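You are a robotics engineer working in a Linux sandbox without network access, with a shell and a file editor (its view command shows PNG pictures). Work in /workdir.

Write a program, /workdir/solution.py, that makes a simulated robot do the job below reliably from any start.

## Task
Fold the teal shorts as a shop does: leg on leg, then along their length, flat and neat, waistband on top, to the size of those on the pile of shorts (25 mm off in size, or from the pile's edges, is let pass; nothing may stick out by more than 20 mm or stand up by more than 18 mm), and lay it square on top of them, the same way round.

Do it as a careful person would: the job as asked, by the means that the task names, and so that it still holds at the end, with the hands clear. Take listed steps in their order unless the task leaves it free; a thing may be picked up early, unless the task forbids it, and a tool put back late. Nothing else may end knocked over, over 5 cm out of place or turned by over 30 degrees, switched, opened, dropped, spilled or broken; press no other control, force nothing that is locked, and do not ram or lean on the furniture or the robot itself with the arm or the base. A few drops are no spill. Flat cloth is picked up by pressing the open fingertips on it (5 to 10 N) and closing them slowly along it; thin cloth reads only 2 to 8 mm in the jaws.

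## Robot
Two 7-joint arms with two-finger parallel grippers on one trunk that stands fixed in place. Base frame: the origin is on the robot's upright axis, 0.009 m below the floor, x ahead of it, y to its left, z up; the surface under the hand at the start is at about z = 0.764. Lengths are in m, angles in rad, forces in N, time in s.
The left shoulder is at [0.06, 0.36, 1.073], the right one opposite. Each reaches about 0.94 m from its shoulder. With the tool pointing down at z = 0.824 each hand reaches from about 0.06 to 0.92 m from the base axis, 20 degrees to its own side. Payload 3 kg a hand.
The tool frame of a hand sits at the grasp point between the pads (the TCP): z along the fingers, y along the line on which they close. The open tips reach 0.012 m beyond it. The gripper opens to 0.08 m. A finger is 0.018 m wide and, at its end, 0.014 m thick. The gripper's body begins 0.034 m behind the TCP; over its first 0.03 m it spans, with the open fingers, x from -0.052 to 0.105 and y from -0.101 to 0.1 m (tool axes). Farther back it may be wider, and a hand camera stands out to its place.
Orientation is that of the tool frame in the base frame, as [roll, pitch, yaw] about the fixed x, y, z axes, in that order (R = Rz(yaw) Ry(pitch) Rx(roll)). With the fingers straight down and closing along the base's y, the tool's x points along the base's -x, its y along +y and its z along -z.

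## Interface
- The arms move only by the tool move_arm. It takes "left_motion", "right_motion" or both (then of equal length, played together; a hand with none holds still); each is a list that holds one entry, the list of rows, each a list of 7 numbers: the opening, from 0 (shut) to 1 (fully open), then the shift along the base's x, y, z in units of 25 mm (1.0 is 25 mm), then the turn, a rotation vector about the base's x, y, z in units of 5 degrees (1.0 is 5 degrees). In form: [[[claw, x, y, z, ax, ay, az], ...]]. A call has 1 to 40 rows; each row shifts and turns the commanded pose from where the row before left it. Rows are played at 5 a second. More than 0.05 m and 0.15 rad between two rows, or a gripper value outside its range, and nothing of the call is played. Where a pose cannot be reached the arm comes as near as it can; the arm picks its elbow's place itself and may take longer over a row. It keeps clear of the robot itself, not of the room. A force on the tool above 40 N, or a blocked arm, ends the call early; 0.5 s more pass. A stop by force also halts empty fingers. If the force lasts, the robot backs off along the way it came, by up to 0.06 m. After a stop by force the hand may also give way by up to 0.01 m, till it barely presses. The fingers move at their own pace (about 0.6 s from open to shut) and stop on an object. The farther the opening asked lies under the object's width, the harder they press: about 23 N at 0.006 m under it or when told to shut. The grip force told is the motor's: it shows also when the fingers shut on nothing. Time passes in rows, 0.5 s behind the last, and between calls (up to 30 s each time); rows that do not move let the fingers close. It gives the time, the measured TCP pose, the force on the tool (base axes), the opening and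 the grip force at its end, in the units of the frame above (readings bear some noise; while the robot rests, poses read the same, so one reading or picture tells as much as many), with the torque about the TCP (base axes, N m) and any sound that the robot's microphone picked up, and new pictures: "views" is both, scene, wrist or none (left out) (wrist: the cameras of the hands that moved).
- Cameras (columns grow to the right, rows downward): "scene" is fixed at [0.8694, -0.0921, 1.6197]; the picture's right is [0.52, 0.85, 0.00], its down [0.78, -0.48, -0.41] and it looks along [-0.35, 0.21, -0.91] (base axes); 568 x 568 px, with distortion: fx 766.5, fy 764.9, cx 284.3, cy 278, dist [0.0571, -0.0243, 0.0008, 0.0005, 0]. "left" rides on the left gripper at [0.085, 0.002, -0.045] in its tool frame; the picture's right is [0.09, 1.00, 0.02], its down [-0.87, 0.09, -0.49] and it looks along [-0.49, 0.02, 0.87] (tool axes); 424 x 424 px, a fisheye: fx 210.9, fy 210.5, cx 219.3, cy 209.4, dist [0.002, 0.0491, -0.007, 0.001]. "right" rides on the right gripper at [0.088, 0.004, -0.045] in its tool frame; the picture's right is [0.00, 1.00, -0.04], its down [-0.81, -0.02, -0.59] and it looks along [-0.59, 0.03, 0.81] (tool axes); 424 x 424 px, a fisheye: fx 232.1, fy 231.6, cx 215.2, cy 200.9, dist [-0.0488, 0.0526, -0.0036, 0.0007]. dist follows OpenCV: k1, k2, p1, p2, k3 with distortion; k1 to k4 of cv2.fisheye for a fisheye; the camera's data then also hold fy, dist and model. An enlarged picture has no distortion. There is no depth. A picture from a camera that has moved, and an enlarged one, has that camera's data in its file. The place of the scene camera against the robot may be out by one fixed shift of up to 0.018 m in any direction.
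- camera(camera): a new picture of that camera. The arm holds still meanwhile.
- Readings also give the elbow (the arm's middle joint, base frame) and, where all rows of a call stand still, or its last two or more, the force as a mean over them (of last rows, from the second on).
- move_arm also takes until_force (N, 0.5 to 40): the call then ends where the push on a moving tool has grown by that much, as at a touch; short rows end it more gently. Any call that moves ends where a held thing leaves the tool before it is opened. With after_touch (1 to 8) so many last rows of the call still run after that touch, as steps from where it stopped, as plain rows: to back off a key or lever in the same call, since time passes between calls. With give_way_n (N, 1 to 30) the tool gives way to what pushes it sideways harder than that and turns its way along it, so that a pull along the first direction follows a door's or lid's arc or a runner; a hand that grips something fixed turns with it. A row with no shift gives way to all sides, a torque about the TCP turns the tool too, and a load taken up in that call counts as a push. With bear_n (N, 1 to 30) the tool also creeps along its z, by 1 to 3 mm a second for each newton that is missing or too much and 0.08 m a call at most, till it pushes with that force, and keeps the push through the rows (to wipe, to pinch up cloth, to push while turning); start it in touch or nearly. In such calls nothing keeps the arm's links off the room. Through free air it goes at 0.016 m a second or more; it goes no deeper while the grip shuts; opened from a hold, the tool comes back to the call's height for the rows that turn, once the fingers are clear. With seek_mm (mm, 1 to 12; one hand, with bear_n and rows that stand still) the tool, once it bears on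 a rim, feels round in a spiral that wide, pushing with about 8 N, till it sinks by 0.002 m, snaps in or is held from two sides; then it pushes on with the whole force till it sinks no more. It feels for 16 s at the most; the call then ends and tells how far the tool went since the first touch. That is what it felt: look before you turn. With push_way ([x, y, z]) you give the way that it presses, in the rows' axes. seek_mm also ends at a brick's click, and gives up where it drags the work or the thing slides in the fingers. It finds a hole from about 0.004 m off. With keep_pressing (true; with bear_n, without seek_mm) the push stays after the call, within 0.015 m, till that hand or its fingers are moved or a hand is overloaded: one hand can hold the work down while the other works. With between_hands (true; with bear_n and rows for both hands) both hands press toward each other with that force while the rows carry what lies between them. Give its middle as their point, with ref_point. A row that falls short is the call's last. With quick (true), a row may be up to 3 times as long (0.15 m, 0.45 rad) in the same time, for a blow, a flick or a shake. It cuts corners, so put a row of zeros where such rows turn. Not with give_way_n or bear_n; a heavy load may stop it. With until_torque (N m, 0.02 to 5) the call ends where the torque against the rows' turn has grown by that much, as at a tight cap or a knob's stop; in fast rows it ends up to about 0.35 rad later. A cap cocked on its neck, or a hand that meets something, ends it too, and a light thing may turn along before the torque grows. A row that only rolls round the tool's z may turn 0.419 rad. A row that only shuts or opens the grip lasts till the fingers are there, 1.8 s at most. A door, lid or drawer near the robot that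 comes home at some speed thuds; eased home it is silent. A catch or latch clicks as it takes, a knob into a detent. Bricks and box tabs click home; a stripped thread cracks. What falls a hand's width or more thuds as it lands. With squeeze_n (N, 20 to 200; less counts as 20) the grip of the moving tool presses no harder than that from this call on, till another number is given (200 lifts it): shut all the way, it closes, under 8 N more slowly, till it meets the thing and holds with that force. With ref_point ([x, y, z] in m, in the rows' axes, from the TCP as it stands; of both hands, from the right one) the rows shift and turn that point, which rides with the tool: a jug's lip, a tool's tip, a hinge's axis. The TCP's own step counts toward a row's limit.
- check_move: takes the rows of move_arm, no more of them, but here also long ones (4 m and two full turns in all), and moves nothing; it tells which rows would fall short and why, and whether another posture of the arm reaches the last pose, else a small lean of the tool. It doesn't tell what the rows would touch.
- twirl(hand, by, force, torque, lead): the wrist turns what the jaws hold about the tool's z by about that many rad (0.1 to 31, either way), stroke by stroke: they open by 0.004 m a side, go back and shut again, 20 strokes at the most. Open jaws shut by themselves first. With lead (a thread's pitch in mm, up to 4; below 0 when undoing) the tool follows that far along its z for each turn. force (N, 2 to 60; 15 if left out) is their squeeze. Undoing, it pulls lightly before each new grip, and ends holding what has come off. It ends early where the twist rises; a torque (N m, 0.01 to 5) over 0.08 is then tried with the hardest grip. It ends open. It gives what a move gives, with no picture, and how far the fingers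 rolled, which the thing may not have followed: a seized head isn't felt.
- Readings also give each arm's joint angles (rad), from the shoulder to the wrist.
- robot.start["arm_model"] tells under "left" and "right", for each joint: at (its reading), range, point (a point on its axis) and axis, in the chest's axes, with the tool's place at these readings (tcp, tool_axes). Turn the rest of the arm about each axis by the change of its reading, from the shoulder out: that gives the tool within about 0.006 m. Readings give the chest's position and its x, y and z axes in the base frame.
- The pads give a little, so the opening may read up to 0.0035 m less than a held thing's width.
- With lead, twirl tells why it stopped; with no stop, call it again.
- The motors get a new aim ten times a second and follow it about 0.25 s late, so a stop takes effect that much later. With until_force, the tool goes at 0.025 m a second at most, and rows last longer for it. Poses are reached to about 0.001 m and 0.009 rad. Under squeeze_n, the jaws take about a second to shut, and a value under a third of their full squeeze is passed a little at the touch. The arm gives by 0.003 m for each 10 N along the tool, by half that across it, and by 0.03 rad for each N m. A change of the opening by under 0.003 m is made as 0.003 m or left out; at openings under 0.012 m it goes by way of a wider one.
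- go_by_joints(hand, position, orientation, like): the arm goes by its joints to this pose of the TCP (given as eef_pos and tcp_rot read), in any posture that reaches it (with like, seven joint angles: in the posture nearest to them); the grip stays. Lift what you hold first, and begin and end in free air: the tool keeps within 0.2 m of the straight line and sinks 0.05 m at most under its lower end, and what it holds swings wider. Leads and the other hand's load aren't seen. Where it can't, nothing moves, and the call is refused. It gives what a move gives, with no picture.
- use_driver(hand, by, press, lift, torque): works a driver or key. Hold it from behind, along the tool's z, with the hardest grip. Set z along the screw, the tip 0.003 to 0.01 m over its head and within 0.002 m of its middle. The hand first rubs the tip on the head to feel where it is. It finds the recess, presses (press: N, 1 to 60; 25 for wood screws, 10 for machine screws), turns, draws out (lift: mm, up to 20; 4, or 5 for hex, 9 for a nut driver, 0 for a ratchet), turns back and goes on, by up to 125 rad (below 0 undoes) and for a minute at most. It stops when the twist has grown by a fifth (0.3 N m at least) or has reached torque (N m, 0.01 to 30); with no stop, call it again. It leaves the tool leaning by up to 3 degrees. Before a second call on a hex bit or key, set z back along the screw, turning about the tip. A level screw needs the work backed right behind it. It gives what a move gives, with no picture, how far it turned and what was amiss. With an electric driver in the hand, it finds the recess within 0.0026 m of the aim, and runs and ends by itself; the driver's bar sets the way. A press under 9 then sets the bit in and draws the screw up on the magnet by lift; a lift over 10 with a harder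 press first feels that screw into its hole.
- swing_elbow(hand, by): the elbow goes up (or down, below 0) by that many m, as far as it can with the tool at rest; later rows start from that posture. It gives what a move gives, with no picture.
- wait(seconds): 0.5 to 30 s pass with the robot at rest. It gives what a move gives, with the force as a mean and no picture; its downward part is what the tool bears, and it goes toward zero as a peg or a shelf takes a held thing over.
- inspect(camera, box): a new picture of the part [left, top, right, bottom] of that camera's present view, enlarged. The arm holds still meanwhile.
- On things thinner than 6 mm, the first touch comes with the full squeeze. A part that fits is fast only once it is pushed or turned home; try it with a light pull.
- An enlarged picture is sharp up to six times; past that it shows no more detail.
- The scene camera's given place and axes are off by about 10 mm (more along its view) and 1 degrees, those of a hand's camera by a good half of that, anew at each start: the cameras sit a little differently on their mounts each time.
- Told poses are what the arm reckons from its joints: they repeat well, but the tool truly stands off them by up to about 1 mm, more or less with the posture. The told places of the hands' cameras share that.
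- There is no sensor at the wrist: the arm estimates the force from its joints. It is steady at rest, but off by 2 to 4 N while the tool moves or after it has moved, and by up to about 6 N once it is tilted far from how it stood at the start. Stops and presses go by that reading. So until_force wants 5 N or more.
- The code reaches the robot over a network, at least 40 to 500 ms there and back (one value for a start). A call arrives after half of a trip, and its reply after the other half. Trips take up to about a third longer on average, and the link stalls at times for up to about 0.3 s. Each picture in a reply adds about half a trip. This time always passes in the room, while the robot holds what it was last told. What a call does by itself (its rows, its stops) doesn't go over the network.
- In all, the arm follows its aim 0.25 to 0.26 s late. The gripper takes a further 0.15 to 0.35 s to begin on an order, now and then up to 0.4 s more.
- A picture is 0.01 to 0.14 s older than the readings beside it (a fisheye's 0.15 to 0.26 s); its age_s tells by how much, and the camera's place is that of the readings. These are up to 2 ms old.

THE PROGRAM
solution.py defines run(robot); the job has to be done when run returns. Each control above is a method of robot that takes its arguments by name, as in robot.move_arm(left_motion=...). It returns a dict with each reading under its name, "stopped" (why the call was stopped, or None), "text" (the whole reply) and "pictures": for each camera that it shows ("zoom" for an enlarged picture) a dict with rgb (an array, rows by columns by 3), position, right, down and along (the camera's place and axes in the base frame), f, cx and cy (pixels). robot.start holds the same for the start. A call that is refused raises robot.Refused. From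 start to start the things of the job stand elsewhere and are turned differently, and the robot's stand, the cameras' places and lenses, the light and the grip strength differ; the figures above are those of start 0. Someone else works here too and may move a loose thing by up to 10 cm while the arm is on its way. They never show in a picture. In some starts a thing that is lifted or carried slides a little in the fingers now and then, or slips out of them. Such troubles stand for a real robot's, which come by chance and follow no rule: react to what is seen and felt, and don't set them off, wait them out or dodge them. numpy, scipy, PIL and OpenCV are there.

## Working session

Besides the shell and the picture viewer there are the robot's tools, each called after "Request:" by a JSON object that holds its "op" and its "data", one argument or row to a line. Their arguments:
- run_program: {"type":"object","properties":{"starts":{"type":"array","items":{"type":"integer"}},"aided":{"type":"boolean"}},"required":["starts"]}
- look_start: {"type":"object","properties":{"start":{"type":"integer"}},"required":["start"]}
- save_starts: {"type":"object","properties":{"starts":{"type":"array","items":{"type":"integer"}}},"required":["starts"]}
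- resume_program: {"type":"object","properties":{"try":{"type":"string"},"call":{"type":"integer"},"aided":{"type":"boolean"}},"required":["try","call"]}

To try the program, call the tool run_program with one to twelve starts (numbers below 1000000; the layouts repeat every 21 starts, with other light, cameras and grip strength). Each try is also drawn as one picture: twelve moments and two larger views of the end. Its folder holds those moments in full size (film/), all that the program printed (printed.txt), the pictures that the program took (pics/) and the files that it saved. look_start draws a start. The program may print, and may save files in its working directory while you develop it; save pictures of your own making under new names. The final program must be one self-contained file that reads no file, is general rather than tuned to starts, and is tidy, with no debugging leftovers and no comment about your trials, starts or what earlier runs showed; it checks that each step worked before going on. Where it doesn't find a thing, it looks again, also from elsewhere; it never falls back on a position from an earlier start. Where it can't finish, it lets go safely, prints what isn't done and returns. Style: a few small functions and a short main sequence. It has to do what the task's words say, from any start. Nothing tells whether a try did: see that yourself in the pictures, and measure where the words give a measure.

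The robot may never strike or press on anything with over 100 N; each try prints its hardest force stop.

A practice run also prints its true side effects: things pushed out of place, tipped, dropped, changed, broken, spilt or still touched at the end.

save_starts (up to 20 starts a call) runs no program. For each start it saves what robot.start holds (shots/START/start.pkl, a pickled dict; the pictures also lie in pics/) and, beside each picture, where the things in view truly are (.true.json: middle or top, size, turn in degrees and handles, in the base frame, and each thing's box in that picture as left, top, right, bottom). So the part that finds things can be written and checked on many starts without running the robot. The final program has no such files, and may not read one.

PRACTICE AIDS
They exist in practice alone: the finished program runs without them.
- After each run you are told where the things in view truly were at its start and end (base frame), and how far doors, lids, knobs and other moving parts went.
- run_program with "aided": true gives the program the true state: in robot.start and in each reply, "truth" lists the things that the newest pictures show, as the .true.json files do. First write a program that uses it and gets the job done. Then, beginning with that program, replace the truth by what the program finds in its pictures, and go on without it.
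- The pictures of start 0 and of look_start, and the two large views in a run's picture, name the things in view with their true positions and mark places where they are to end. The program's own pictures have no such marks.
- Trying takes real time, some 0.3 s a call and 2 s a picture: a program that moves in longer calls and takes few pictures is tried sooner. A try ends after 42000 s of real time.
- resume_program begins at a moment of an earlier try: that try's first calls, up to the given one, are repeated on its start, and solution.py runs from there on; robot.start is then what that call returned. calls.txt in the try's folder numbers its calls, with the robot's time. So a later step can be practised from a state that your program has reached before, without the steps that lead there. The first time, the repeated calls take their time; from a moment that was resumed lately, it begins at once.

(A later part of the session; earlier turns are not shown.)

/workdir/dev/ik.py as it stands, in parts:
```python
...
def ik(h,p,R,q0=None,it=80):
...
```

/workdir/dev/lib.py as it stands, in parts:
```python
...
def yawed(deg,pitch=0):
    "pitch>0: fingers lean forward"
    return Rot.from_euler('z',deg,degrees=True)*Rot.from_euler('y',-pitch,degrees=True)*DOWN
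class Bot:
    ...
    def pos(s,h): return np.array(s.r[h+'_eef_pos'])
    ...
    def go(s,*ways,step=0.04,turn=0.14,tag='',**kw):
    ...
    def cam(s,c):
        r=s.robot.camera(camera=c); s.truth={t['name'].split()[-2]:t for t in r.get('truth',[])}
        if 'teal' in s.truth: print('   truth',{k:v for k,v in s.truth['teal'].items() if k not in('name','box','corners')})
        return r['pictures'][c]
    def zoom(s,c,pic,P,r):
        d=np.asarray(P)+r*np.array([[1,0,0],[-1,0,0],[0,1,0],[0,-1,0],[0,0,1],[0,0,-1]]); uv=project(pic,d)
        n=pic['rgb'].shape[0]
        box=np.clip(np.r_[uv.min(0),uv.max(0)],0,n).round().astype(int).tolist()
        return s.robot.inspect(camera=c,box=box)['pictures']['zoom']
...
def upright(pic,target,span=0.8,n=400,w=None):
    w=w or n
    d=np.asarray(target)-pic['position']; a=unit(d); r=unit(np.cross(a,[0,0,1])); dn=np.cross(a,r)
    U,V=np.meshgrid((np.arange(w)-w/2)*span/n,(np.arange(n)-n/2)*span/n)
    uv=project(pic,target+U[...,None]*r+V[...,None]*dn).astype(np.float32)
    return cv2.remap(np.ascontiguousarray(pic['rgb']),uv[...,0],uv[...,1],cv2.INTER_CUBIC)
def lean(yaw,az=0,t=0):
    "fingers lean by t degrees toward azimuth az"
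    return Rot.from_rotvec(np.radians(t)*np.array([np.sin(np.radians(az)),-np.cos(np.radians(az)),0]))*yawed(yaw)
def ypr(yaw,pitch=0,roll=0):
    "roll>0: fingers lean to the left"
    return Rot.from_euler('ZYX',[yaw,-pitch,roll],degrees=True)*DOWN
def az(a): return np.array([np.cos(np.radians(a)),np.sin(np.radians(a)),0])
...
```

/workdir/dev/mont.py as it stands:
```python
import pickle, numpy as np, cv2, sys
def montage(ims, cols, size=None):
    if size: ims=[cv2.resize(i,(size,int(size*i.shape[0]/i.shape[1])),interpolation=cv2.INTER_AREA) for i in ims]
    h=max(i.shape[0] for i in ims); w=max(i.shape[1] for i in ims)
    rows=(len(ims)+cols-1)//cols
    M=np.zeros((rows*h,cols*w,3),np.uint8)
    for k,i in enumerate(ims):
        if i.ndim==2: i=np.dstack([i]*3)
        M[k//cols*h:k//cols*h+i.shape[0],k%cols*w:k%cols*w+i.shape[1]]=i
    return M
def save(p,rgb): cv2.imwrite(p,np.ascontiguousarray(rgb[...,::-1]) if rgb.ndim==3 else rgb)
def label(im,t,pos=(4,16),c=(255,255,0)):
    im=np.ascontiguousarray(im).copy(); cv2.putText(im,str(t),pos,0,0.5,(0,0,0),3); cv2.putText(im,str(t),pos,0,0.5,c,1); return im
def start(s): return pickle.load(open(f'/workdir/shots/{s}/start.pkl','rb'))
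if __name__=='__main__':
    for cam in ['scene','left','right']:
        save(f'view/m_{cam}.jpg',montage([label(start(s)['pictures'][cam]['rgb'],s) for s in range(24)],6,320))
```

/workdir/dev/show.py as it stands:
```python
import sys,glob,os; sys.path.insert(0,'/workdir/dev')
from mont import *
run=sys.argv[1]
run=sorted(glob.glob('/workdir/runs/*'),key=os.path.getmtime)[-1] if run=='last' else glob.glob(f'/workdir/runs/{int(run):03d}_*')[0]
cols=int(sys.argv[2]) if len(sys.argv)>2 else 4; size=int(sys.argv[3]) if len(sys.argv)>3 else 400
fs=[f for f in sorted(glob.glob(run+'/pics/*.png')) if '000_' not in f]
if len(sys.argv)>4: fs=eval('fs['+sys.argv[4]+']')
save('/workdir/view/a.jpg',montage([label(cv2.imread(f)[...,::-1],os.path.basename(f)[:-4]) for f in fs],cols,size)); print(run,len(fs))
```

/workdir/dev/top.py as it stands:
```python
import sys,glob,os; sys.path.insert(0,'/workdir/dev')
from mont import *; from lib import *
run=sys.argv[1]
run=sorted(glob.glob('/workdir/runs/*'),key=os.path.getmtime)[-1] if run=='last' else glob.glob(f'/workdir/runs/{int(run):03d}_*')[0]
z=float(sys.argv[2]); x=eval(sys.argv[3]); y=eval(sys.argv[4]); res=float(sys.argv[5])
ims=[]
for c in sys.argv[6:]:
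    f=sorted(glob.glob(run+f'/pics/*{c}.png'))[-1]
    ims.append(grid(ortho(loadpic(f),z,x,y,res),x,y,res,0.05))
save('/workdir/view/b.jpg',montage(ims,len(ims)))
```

View /workdir/view/a.jpg

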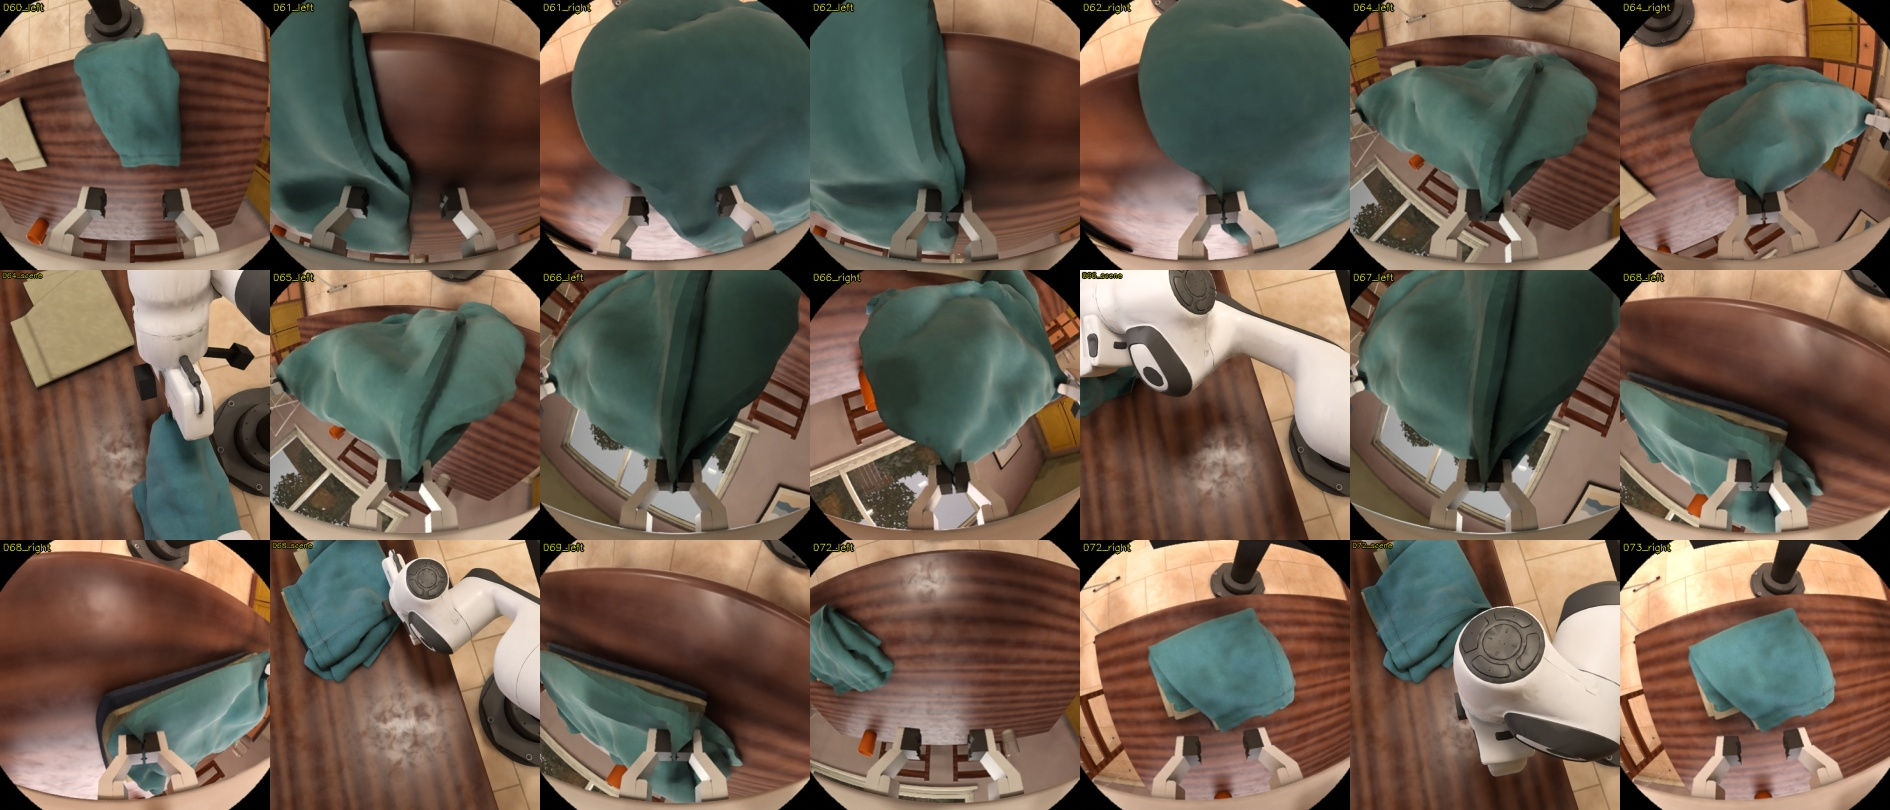

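```bash
cd /workdir && cat >> dev/lib.py <<'E'
def side(b,h,P,r,name):
    p=b.cam(h); z=b.zoom(h,p,P,r); cv2.imwrite(name+'.png',upright(z,np.array(P),r,300,600)[...,::-1])
E
cat > solution.py <<'E'
import sys; sys.path.insert(0,'/workdir/dev')
from lib import *
def run(robot):
    b=Bot(robot); zt=0.746
    b.go({'right':([0.6,-0.06,zt+0.13],ypr(90,55))})
    side(b,'right',[0.6,0.1,zt+0.01],0.2,'s0')
    K=np.array([0.522,0.308,zt]); S=np.array([0.546,0.083,zt])
    b.go({'left':(K+.1*Z,ypr(5),0.65),'right':(S+.13*Z,ypr(5,0,10),1)},{'left':(K+.04*Z,),'right':(S+.04*Z,ypr(5))},{'left':(K+.0155*Z,),'right':(S+.0145*Z,),'n':3},views='wrist')
    b.go({'left':(None,None,0),'right':(None,None,0),'n':1},views='wrist')
    N=np.array([0.554,-0.192,0.777]); u=az(14); v=az(-76)
    def pair(s,h,pitch,roll,w=0.235,N=N): return {'left':(N+s*u+h*Z+v*(0.13-w/2),ypr(14,pitch,-roll)),'right':(N+s*u+h*Z+v*(0.13+w/2),ypr(14,pitch,roll))}
    b.go({'left':(K+.12*Z,ypr(5,0,-10)),'right':(S+.12*Z,ypr(5,0,10))},{'left':(K+.34*Z,ypr(5,0,-30)),'right':(S+.34*Z,ypr(5,0,30))},views='both')
    b.go(pair(0.265,0.3,45,30),views='both')
    b.cam('left')
    b.go(pair(0.265,0.25,45,30),pair(0.2,0.17,30,30),pair(0.1,0.09,15,25),pair(0.005,0.03,0,20),step=0.03,views='both')
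    b.go({'left':(None,None,0.4),'right':(None,None,0.4),'n':1},pair(0.005,0.1,0,20,0.31))
    b.go({'left':([0.68,0.05,zt+0.14],ypr(-90,55)),'right':([0.72,-0.3,zt+0.3],ypr(0,-25))},views='both')
    side(b,'left',N+0.13*u,0.2,'s1')
E
```

```text
(no output)
```

Request:
{"op": "resume_program", "data": {
  "try": "023_start1",
  "call": 41,
  "aided": true
}}

```text
start 1: the program ran to its end; ended at 114 s after 13 calls; force stops 0; side effects: none; picture: runs/025_start1/film.png
truly, at the start (base frame, m): teal shorts middle [0.695, 0.125, 0.778], its own corners (two of the hem, then the upper outer ends) [[0.644, 0.16, 0.747], [0.673, 0.052, 0.747], [0.651, 0.033, 0.772], [0.601, 0.159, 0.751]], the middle of its top edge [0.694, 0.039, 0.791], 19% lying open; folded beige shorts middle [0.712, -0.297, 0.769]; folded blue shorts middle [0.708, -0.304, 0.754]
truly, at the end (base frame, m): teal shorts middle [0.693, -0.219, 0.789], its own corners (two of the hem, then the upper outer ends) [[0.764, -0.402, 0.801], [0.759, -0.124, 0.747], [0.816, -0.177, 0.782], [0.841, -0.296, 0.791]], the middle of its top edge [0.795, -0.129, 0.812], 34% lying open; folded beige shorts middle [0.71, -0.297, 0.768]; folded blue shorts middle [0.707, -0.304, 0.753]
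[2|83.6]  l:[0.62, 0.2, 1.094] Fz0.2 E[0.26, 0.4, 1.33] w0.0396 r:[0.6, -0.06, 0.876] Fz1.3 E[0.25, -0.23, 1.3] w0.0396  
   truth {'centre': [0.559, 0.199, 0.746], 'top_z': 0.782, 'own_corners': [[0.426, 0.048, 0.66], [0.458, 0.079, 0.645], [0.736, 0.17, 0.752], [0.786, 0.16, 0.747]], 'lies_open': 0.4, 'neck': [0.781, 0.337, 0.773]}
[12|88.4]  l:[0.522, 0.308, 0.763] Fz5.3 E[0.27, 0.45, 1.31] w0.0509 r:[0.546, 0.083, 0.762] Fz2.4 E[0.17, -0.08, 1.2] w0.0799  
[35|92.2]  l:[0.522, 0.307, 0.764] Fz5.1 E[0.27, 0.44, 1.31] w0.0043 r:[0.546, 0.083, 0.762] Fz2.5 E[0.17, -0.08, 1.2] w0.0026  
[54|94.8]  l:[0.522, 0.309, 1.083] Fz0.3 E[0.07, 0.55, 1.34] w0.0036 r:[0.546, 0.083, 1.085] Fz-0.2 E[0.14, -0.22, 1.36] w0.0026  
[78|98.6]  l:[0.813, -0.14, 1.079] Fz0.9 E[0.33, 0.22, 1.2] w0.0036 r:[0.87, -0.368, 1.078] Fz1.5 E[0.33, -0.32, 1.25] w0.0026  
   truth {'centre': [0.846, -0.19, 0.942], 'top_z': 1.091, 'own_corners': [[0.859, -0.384, 0.88], [0.78, -0.114, 0.756], [0.849, -0.168, 0.802], [0.919, -0.284, 0.871]], 'lies_open': 0.17, 'neck': [0.93, -0.119, 0.879]}
[117|102.8]  l:[0.563, -0.203, 0.806] Fz1.1 E[0.32, 0.21, 1.19] w0.0036 r:[0.619, -0.431, 0.806] Fz-0.2 E[0.31, -0.25, 1.25] w0.0026  
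[169|109.3]  l:[0.552, -0.167, 0.876] Fz0.6 E[0.31, 0.25, 1.25] w0.0324 r:[0.628, -0.467, 0.877] Fz0.5 E[0.3, -0.27, 1.27] w0.0317  
[174|113.5]  l:[0.68, 0.049, 0.887] Fz1.7 E[0.34, 0.52, 1.07] w0.0324 r:[0.72, -0.301, 1.046] Fz0.5 E[0.34, -0.27, 1.21] w0.0317  
   truth {'centre': [0.693, -0.219, 0.789], 'top_z': 0.831, 'own_corners': [[0.764, -0.402, 0.801], [0.759, -0.124, 0.747], [0.816, -0.177, 0.782], [0.841, -0.296, 0.791]], 'lies_open': 0.34, 'neck': [0.795, -0.129, 0.812]}
```

```bash
cd /workdir && python dev/show.py last 7 270 -21:; cat > dev/sides.py <<'E'
import sys,glob,os; sys.path.insert(0,'/workdir/dev')
from mont import *
run=sorted(glob.glob('/workdir/runs/*'))[-1]
fs=sorted(glob.glob(run+'/s*.png'))
save('/workdir/view/b.jpg',montage([cv2.imread(f)[...,::-1] for f in fs],min(3,len(fs))))
E
python dev/sides.py
```

```text
/workdir/runs/025_start1 21
```

View /workdir/view/a.jpg

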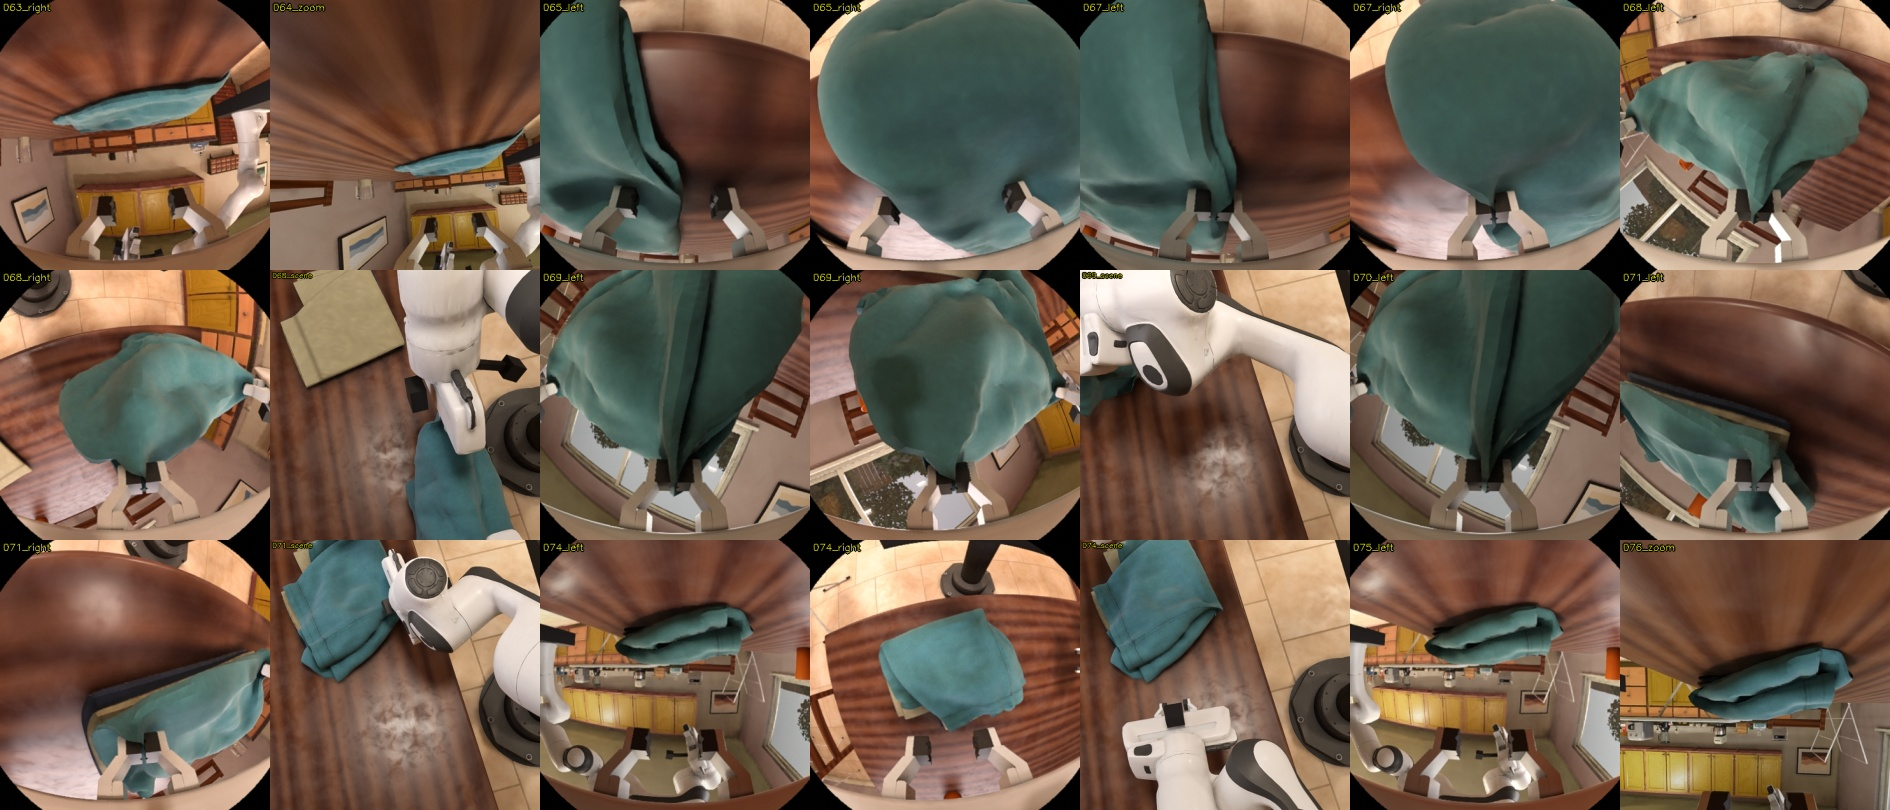

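View /workdir/view/b.jpg

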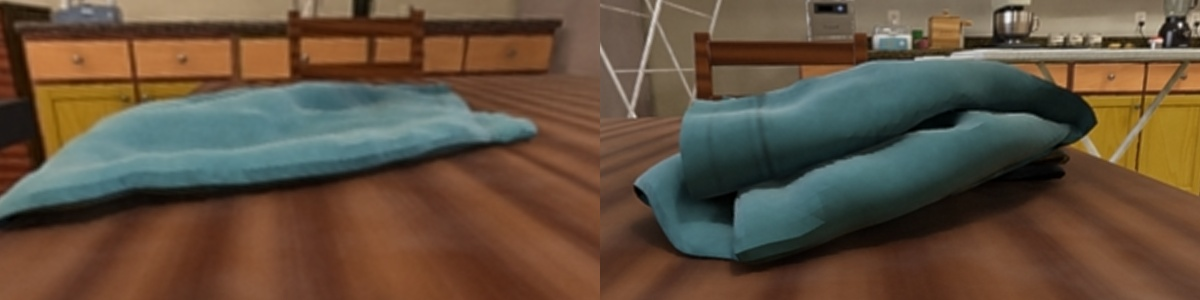

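```bash
cd /workdir && cat > solution.py <<'E'
import sys; sys.path.insert(0,'/workdir/dev')
from lib import *
def run(robot):
    b=Bot(robot); b.claw={'left':0,'right':0.5}; zt=0.746
    c=np.array([0.700,0.180,zt]); R=lean(80,80,17)
    b.go({'left':(None,yawed(-100)),'right':(c+[-0.01,-0.02,.06],R,0.8)},{'right':(c+[0,0,.04],)},{'right':(c+[0,0,.016],),'n':3},views='wrist')
    b.go({'right':(None,None,0),'n':1},views='wrist')
    d=np.linalg.norm((c-b.pos('left'))[:2])+0.015
    def both(x,y,z,t,**k): return {'left':([x,y,z],lean(-90,-20,t)),'right':([x,y-d,z],lean(80,45,t+6)),**k}
    b.go(both(0.64,0.28,0.85,5),both(0.4,0.17,1.0,0),views='wrist')
    b.cam('left')
    b.go(both(0.36,0.17,0.84,0),both(0.56,0.17,0.81,0),both(0.83,0.17,zt+0.035,22),views='both')
    b.go({'left':(None,None,0.4),'right':(None,None,0.4),'n':1},both(0.82,0.17,zt+0.12,25))
    b.go({'left':([0.66,0.1,zt+0.35],ypr(0,-20)),'right':([0.6,-0.24,zt+0.15],ypr(90,55))},views='both')
    side(b,'right',[0.6,-0.05,zt+0.01],0.2,'s0')
E
```

```text
(no output)
```

Request:
{"op": "resume_program", "data": {
  "try": "020_start1",
  "call": 39,
  "aided": true
}}

```text
start 1: the program ran to its end; ended at 98 s after 9 calls; force stops 0; side effects: none; picture: runs/026_start1/film.png
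truly, at the start (base frame, m): teal shorts middle [0.695, 0.125, 0.778], its own corners (two of the hem, then the upper outer ends) [[0.644, 0.16, 0.747], [0.673, 0.052, 0.747], [0.651, 0.033, 0.772], [0.601, 0.159, 0.751]], the middle of its top edge [0.694, 0.039, 0.791], 19% lying open; folded beige shorts middle [0.712, -0.297, 0.769]; folded blue shorts middle [0.708, -0.304, 0.754]
truly, at the end (base frame, m): teal shorts middle [0.64, 0.032, 0.751], its own corners (two of the hem, then the upper outer ends) [[0.44, -0.124, 0.743], [0.442, -0.088, 0.708], [0.863, 0.016, 0.756], [0.854, 0.001, 0.797]], the middle of its top edge [0.865, 0.177, 0.76], 47% lying open; folded beige shorts middle [0.712, -0.297, 0.769]; folded blue shorts middle [0.708, -0.304, 0.754]
[26|79.5]  l:[0.68, 0.31, 0.781] Fz0.3 E[0.32, 0.52, 1.2] w0.0036 r:[0.7, 0.179, 0.764] Fz7.0 E[0.31, -0.15, 1.04] w0.0648  
[51|82.6]  l:[0.68, 0.31, 0.781] Fz1.0 E[0.32, 0.52, 1.2] w0.0036 r:[0.7, 0.181, 0.766] Fz5.9 E[0.31, -0.15, 1.04] w0.0067  
[75|85.7]  l:[0.4, 0.168, 1.0] Fz-1.6 E[0.13, 0.54, 1.33] w0.0036 r:[0.4, 0.023, 0.995] Fz-1.1 E[0.11, -0.32, 1.39] w0.0067  
   truth {'centre': [0.374, 0.055, 0.792], 'top_z': 1.027, 'own_corners': [[0.357, -0.069, 0.581], [0.399, -0.043, 0.561], [0.402, 0.022, 0.989], [0.389, 0.005, 1.027]], 'lies_open': 0.1, 'neck': [0.4, 0.182, 0.997]}
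[109|90.4]  l:[0.83, 0.17, 0.783] Fz0.8 E[0.38, 0.4, 1.12] w0.0034 r:[0.829, 0.024, 0.784] Fz0.3 E[0.35, -0.2, 1.07] w0.0067  
[129|94.2]  l:[0.821, 0.171, 0.865] Fz0.6 E[0.36, 0.42, 1.18] w0.0324 r:[0.822, 0.021, 0.864] Fz0.8 E[0.33, -0.2, 1.16] w0.0317  
[132|97.5]  l:[0.659, 0.1, 1.097] Fz0.4 E[0.32, 0.33, 1.27] w0.0324 r:[0.599, -0.24, 0.896] Fz0.7 E[0.25, -0.39, 1.34] w0.0317  
   truth {'centre': [0.64, 0.032, 0.751], 'top_z': 0.801, 'own_corners': [[0.44, -0.124, 0.743], [0.442, -0.088, 0.708], [0.863, 0.016, 0.756], [0.854, 0.001, 0.797]], 'lies_open': 0.47, 'neck': [0.865, 0.177, 0.76]}
```

```bash
cd /workdir && python dev/show.py last 7 270 -14:; python dev/top.py last 0.76 0.35,0.9 -0.2,0.3 0.001 left; python -c "
import cv2,glob,numpy as np
a=cv2.imread('view/b.jpg'); s=cv2.imread(sorted(glob.glob('runs/*/s0.png'))[-1]); s=np.pad(s,((0,a.shape[0]-300),(0,0),(0,0))); cv2.imwrite('view/b.jpg',np.hstack([a,s]))"
```

```text
/workdir/runs/026_start1 14
```

View /workdir/view/a.jpg

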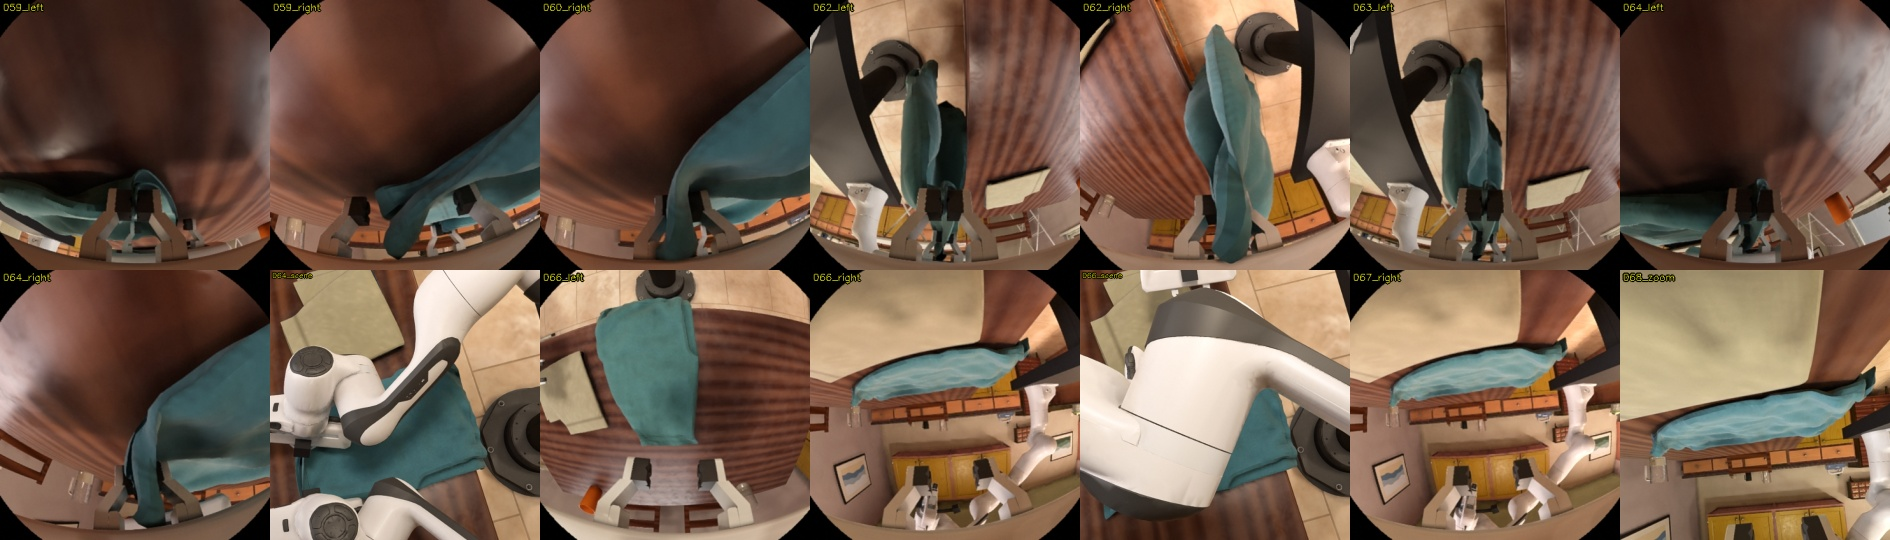

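View /workdir/view/b.jpg

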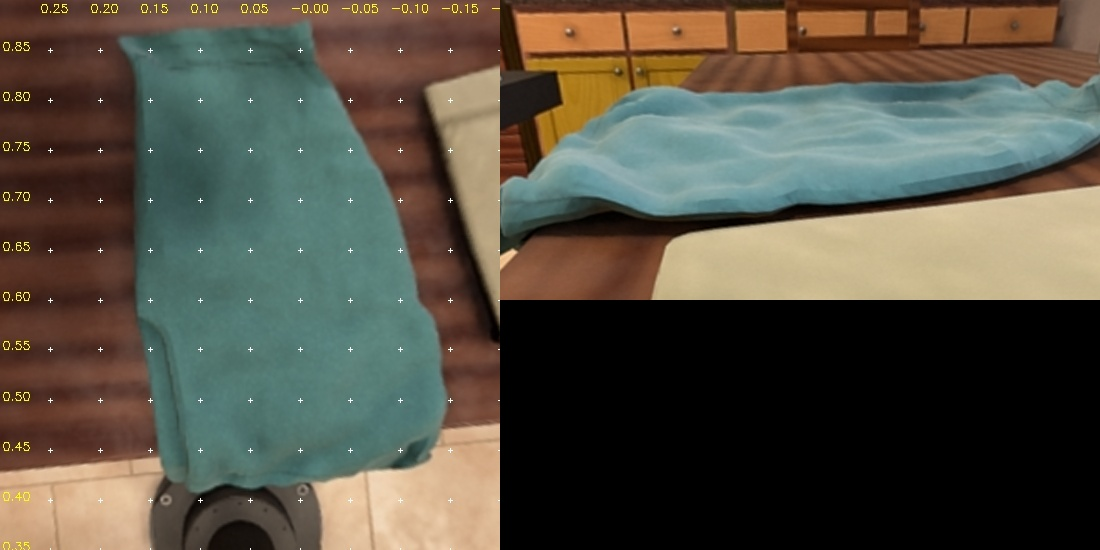

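```bash
cd /workdir && tail -1 runs/026_start1/calls.txt; cat > solution.py <<'E'
import sys; sys.path.insert(0,'/workdir/dev')
from lib import *
def run(robot):
    b=Bot(robot); zt=0.746
    K=np.array([0.605,0.148,zt]); S=np.array([0.605,-0.083,zt])
    b.go({'left':(K+.1*Z,ypr(0),0.7),'right':(S+.13*Z,ypr(0,0,10),1)},{'left':(K+.04*Z,),'right':(S+.04*Z,ypr(0))},{'left':(K+.0155*Z,),'right':(S+.0145*Z,),'n':3},views='wrist')
    b.go({'left':(None,None,0),'right':(None,None,0),'n':1},views='wrist')
    N=np.array([0.554,-0.192,0.777]); u=az(14); v=az(-76)
    def pair(s,h,pitch,roll,w=0.235,N=N): return {'left':(N+s*u+h*Z+v*(0.13-w/2),ypr(14,pitch,-roll)),'right':(N+s*u+h*Z+v*(0.13+w/2),ypr(14,pitch,roll))}
    b.go({'left':(K+.12*Z,ypr(0,0,-10)),'right':(S+.12*Z,ypr(0,0,10))},{'left':(K+.34*Z,ypr(0,0,-30)),'right':(S+.34*Z,ypr(0,0,30))},views='both')
    b.go(pair(0.265,0.3,45,30),views='both')
    b.cam('left')
    b.go(pair(0.265,0.25,45,30),pair(0.2,0.17,30,30),pair(0.1,0.09,15,25),pair(0.005,0.03,0,20),step=0.03,views='both')
    b.go({'left':(None,None,0.4),'right':(None,None,0.4),'n':1},pair(0.005,0.1,0,20,0.31))
    b.go({'left':([0.68,0.05,zt+0.14],ypr(-90,55)),'right':([0.72,-0.3,zt+0.3],ypr(0,-25))},views='both')
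    side(b,'left',N+0.13*u,0.2,'s0')
E
cat > dev/ts.sh <<'E'
python dev/top.py last "$@"; python -c "
import cv2,glob,numpy as np
a=cv2.imread('view/b.jpg'); r=sorted(glob.glob('runs/*'))[-1]; s=np.vstack([cv2.imread(f) for f in sorted(glob.glob(r+'/s?.png'))]); H=max(len(a),len(s)); P=lambda s:np.pad(s,((0,H-len(s)),(0,0),(0,0))); cv2.imwrite('view/b.jpg',np.hstack([P(a),P(s)]))"
E
```

```text
48 98.2 s inspect
```

Request:
{"op": "resume_program", "data": {
  "try": "026_start1",
  "call": 46,
  "aided": true
}}

```text
start 1: the program ran to its end; ended at 131 s after 10 calls; force stops 0; side effects: none; picture: runs/027_start1/film.png
truly, at the start (base frame, m): teal shorts middle [0.695, 0.125, 0.778], its own corners (two of the hem, then the upper outer ends) [[0.644, 0.16, 0.747], [0.673, 0.052, 0.747], [0.651, 0.033, 0.772], [0.601, 0.159, 0.751]], the middle of its top edge [0.694, 0.039, 0.791], 19% lying open; folded beige shorts middle [0.712, -0.297, 0.769]; folded blue shorts middle [0.708, -0.304, 0.754]
truly, at the end (base frame, m): teal shorts middle [0.702, -0.224, 0.788], its own corners (two of the hem, then the upper outer ends) [[0.732, -0.431, 0.801], [0.699, -0.148, 0.766], [0.84, -0.175, 0.762], [0.86, -0.274, 0.798]], the middle of its top edge [0.815, -0.114, 0.804], 35% lying open; folded beige shorts middle [0.71, -0.297, 0.768]; folded blue shorts middle [0.707, -0.304, 0.753]
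[7|102.2]  l:[0.605, 0.148, 0.762] Fz5.8 E[0.33, 0.37, 1.25] w0.0545 r:[0.605, -0.083, 0.762] Fz5.4 E[0.28, -0.2, 1.26] w0.0799  
[63|108.0]  l:[0.605, 0.145, 0.763] Fz6.0 E[0.33, 0.37, 1.26] w0.0036 r:[0.606, -0.08, 0.765] Fz8.9 E[0.27, -0.2, 1.26] w0.0084  
[89|111.3]  l:[0.604, 0.15, 1.083] Fz-2.9 E[0.19, 0.46, 1.35] w0.0034 r:[0.603, -0.084, 1.081] Fz-1.8 E[0.17, -0.32, 1.38] w0.0031  
[113|114.2]  l:[0.814, -0.141, 1.077] Fz0.0 E[0.33, 0.22, 1.19] w0.0034 r:[0.872, -0.367, 1.078] Fz1.0 E[0.32, -0.38, 1.27] w0.0031  
   truth {'centre': [0.843, -0.195, 0.938], 'top_z': 1.09, 'own_corners': [[0.885, -0.39, 0.904], [0.718, -0.131, 0.78], [0.844, -0.175, 0.794], [0.926, -0.268, 0.854]], 'lies_open': 0.18, 'neck': [0.934, -0.117, 0.861]}
[160|118.4]  l:[0.563, -0.203, 0.809] Fz2.1 E[0.33, 0.21, 1.19] w0.0034 r:[0.619, -0.429, 0.806] Fz0.8 E[0.3, -0.35, 1.29] w0.0031  
[235|126.4]  l:[0.552, -0.164, 0.877] Fz0.3 E[0.31, 0.25, 1.25] w0.0324 r:[0.628, -0.473, 0.878] Fz0.3 E[0.28, -0.36, 1.32] w0.0322  
[239|129.9]  l:[0.68, 0.049, 0.886] Fz1.0 E[0.34, 0.52, 1.07] w0.0324 r:[0.72, -0.3, 1.046] Fz0.6 E[0.34, -0.31, 1.24] w0.0322  
   truth {'centre': [0.702, -0.224, 0.788], 'top_z': 0.821, 'own_corners': [[0.732, -0.431, 0.801], [0.699, -0.148, 0.766], [0.84, -0.175, 0.762], [0.86, -0.274, 0.798]], 'lies_open': 0.35, 'neck': [0.815, -0.114, 0.804]}
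```

```bash
cd /workdir && python dev/show.py last 6 270 -18:; sh dev/ts.sh 0.79 0.48,0.92 -0.53,-0.05 0.001 right
```

```text
/workdir/runs/027_start1 18
```

View /workdir/view/a.jpg

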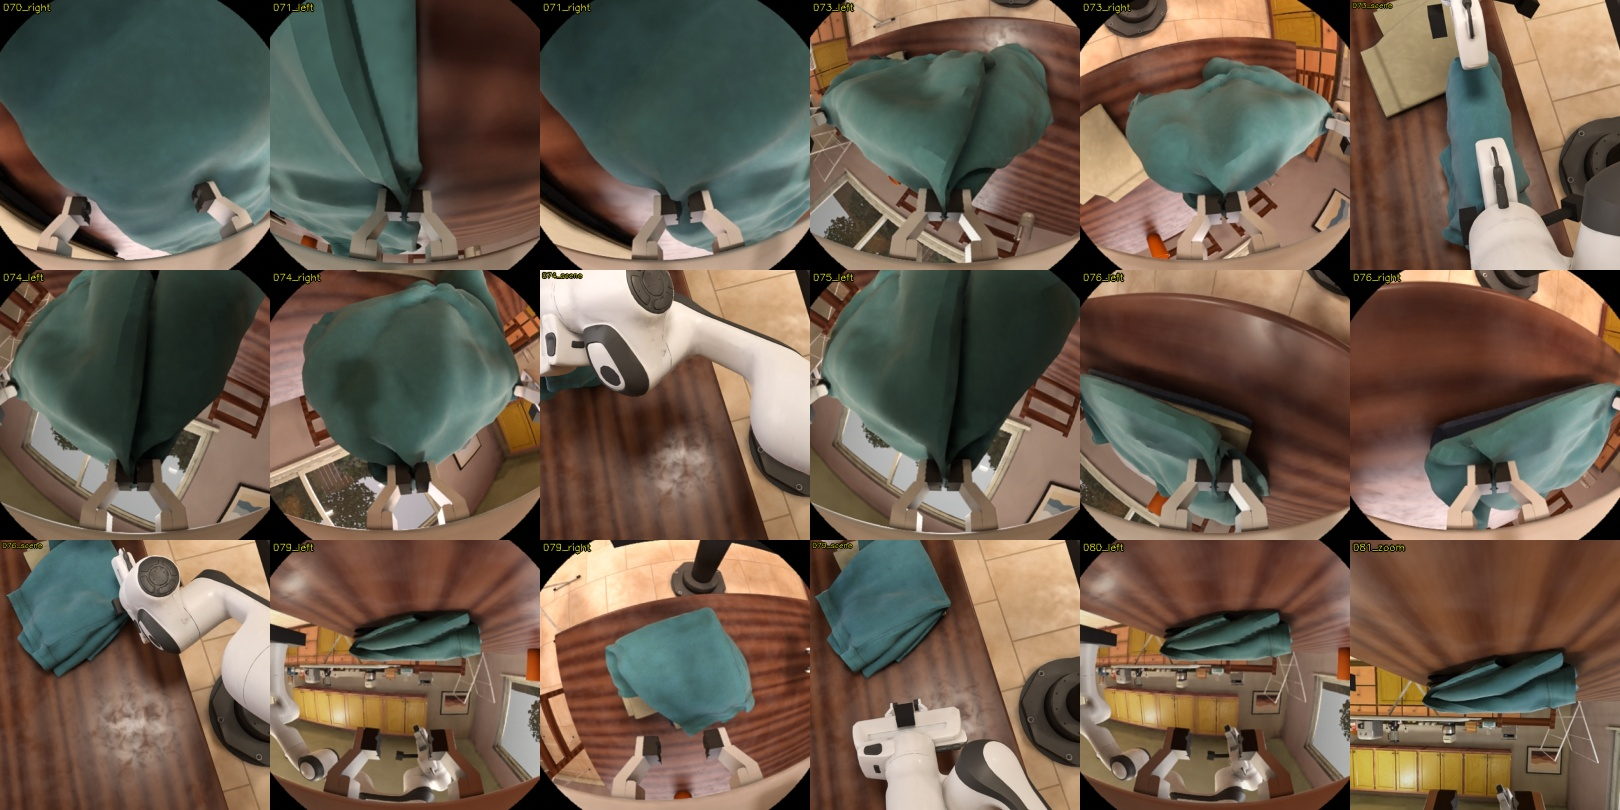

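View /workdir/view/b.jpg

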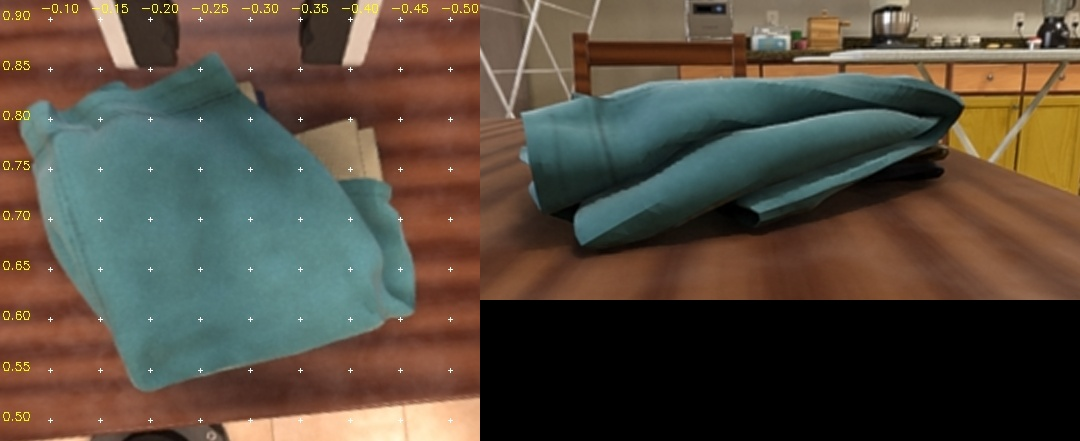

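```bash
cd /workdir && sed -n 40,44p runs/026_start1/calls.txt; cat > /tmp/t.py <<'E'
import sys; sys.path.insert(0,'/workdir/dev')
from ik import *
for N,yaw in (([0.554,-0.192,0.777],14),([0.615,-0.109,0.785],9),([0.602,-0.114,0.795],5)):
  N=np.array(N); u=az(yaw); v=az(yaw-90)
  for h in (0.47,0.04):
    out=[]
    for y,a,t in [(-76,-36,30),(-76,-36,45),(-76,-36,60),(-76,-36,75),(-76,-76,45),(-60,-60,45),(-50,-50,45),(-60,-60,30)]:
        q=None; s=0.0
        while 1:
            q,e=ik('left',N+s*u+0.012*v+h*Z,lean(y,a,t),q)
            if e>1e-3: break
            s+=0.01
        out.append(round(s-0.01,2))
    print(N,h,out)
E
python /tmp/t.py
cat > solution.py <<'E'
import sys; sys.path.insert(0,'/workdir/dev')
from lib import *
def run(robot):
    b=Bot(robot); zt=0.746; b.claw={'left':0,'right':0}
    N=np.array([0.554,-0.192,0.777]); u=az(14); v=az(-76)
    def pair(s,h,t,a=-36,tr=0): return {'left':(N+s*u+h*Z+v*0.015,lean(-70,a,t)),'right':(N+s*u+h*Z+v*0.16,lean(104,20,tr))}
    b.go({'left':([0.42,0.12,1.28],lean(-80,-36,15)),'right':([0.43,-0.025,1.28],lean(90,30,10))},pair(0.26,0.49,62,tr=50),views='both')
    b.cam('left')
    b.go(pair(0.26,0.44,62,tr=50),pair(0.15,0.33,42,tr=25),pair(0,0.22,20),pair(-0.235,0.05,10),step=0.03,views='both')
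    b.cam('left')
    b.go(pair(-0.12,0.15,10),pair(0.02,0.2,15),pair(0.14,0.16,32,-45,15),pair(0.21,0.09,45,-50,25),pair(0.225,0.055,48,-52,25),step=0.03,views='both')
    b.go({'left':(None,None,0.4),'right':(None,None,0.4),'n':1},pair(0.23,0.14,50,-45,28))
    b.go({'left':([0.68,0.05,zt+0.14],ypr(-90,55)),'right':([0.72,-0.3,zt+0.3],ypr(0,-25))},views='both')
    side(b,'left',N+0.13*u,0.2,'s0')
E
```

```text
40 79.5 s move_arm
41 82.6 s move_arm
42 85.7 s move_arm
43 86.1 s camera
44 90.4 s move_arm
[ 0.554 -0.192  0.777] 0.47 [0.14, 0.22, 0.27, 0.29, 0.18, 0.21, 0.22, 0.13]
[ 0.554 -0.192  0.777] 0.04 [0.24, 0.27, 0.26, 0.03, 0.24, 0.26, 0.26, 0.23]
[ 0.615 -0.109  0.785] 0.47 [0.13, 0.19, 0.24, 0.26, 0.14, 0.17, 0.19, 0.11]
[ 0.615 -0.109  0.785] 0.04 [0.21, 0.24, -0.01, -0.01, 0.2, 0.22, 0.23, 0.2]
[ 0.602 -0.114  0.795] 0.47 [0.12, 0.19, 0.23, 0.25, 0.14, 0.17, 0.18, 0.11]
[ 0.602 -0.114  0.795] 0.04 [0.21, 0.24, -0.01, -0.01, 0.21, 0.23, 0.23, 0.2]
```

Request:
{"op": "resume_program", "data": {
  "try": "026_start1",
  "call": 42,
  "aided": true
}}

```text
start 1: the program crashed; ended at 96 s after 3 calls; force stops 0; side effects: teal shorts is still touched; picture: runs/028_start1/film.png
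truly, at the start (base frame, m): teal shorts middle [0.695, 0.125, 0.778], its own corners (two of the hem, then the upper outer ends) [[0.644, 0.16, 0.747], [0.673, 0.052, 0.747], [0.651, 0.033, 0.772], [0.601, 0.159, 0.751]], the middle of its top edge [0.694, 0.039, 0.791], 19% lying open; folded beige shorts middle [0.712, -0.297, 0.769]; folded blue shorts middle [0.708, -0.304, 0.754]
truly, at the end (base frame, m): teal shorts middle [0.673, -0.302, 0.854], its own corners (two of the hem, then the upper outer ends) [[0.838, -0.372, 0.776], [0.869, -0.353, 0.751], [0.595, -0.346, 0.992], [0.589, -0.366, 1.031]], the middle of its top edge [0.562, -0.194, 0.996], 33% lying open; folded beige shorts middle [0.712, -0.297, 0.769]; folded blue shorts middle [0.708, -0.304, 0.754]
[44|91.2]  l:[0.811, -0.142, 1.267] Fz0.7 E[0.33, 0.22, 1.2] w0.0034 r:[0.845, -0.285, 1.267] Fz1.5 E[0.25, -0.28, 1.33] w0.0065  
   truth {'centre': [0.828, -0.26, 1.064], 'top_z': 1.285, 'own_corners': [[0.807, -0.377, 0.851], [0.857, -0.363, 0.836], [0.851, -0.283, 1.266], [0.822, -0.309, 1.284]], 'lies_open': 0.09, 'neck': [0.813, -0.135, 1.256]}
[93|95.9]  l:[0.564, -0.205, 1.003] Fz0.0 E[0.29, 0.25, 1.28] w0.0034 r:[0.592, -0.346, 0.998] Fz-0.3 E[0.15, -0.35, 1.39] w0.0065  ['left hand out of reach, approached as far as the arm can: row 15 (row 15: the arm would meet the other arm; short by 0.01 m and 0.017 rad)']
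Traceback (most recent call last):
  File "solution.py", line 9, in run
    b.go(pair(0.26,0.44,62,tr=50),pair(0.15,0.33,42,tr=25),pair(0,0.22,20),pair(-0.235,0.05,10),step=0.03,views='both')
    ~~~~^^^^^^^^^^^^^^^^^^^^^^^^^^^^^^^^^^^^^^^^^^^^^^^^^^^^^^^^^^^^^^^^^^^^^^^^^^^^^^^^^^^^^^^^^^^^^^^^^^^^^^^^^^^^^^^
  File "/workdir/dev/lib.py", line 81, in go
    if 'out of reach' in s.r['text'] and s.strict: raise Exception('short')
                                                   ^^^^^^^^^^^^^^^^^^^^^^^^
Exception: short
```

```bash
cd /workdir && python dev/show.py last 6 270 -16:; sh dev/ts.sh 0.79 0.48,0.92 -0.53,-0.05 0.001 right
```

```text
/workdir/runs/028_start1 9Traceback (most recent call last):
  File "<string>", line 3, in <module>
    a=cv2.imread('view/b.jpg'); r=sorted(glob.glob('runs/*'))[-1]; s=np.vstack([cv2.imread(f) for f in sorted(glob.glob(r+'/s?.png'))]); H=max(len(a),len(s)); P=lambda s:np.pad(s,((0,H-len(s)),(0,0),(0,0))); cv2.imwrite('view/b.jpg',np.hstack([P(a),P(s)]))
                                                                     ~~~~~~~~~^^^^^^^^^^^^^^^^^^^^^^^^^^^^^^^^^^^^^^^^^^^^^^^^^^^^^^^^^
    return _nx.concatenate(arrs, 0, dtype=dtype, casting=casting)
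           ~~~~~~~~~~~~~~~^^^^^^^^^^^^^^^^^^^^^^^^^^^^^^^^^^^^^^^
ValueError: need at least one array to concatenate
```

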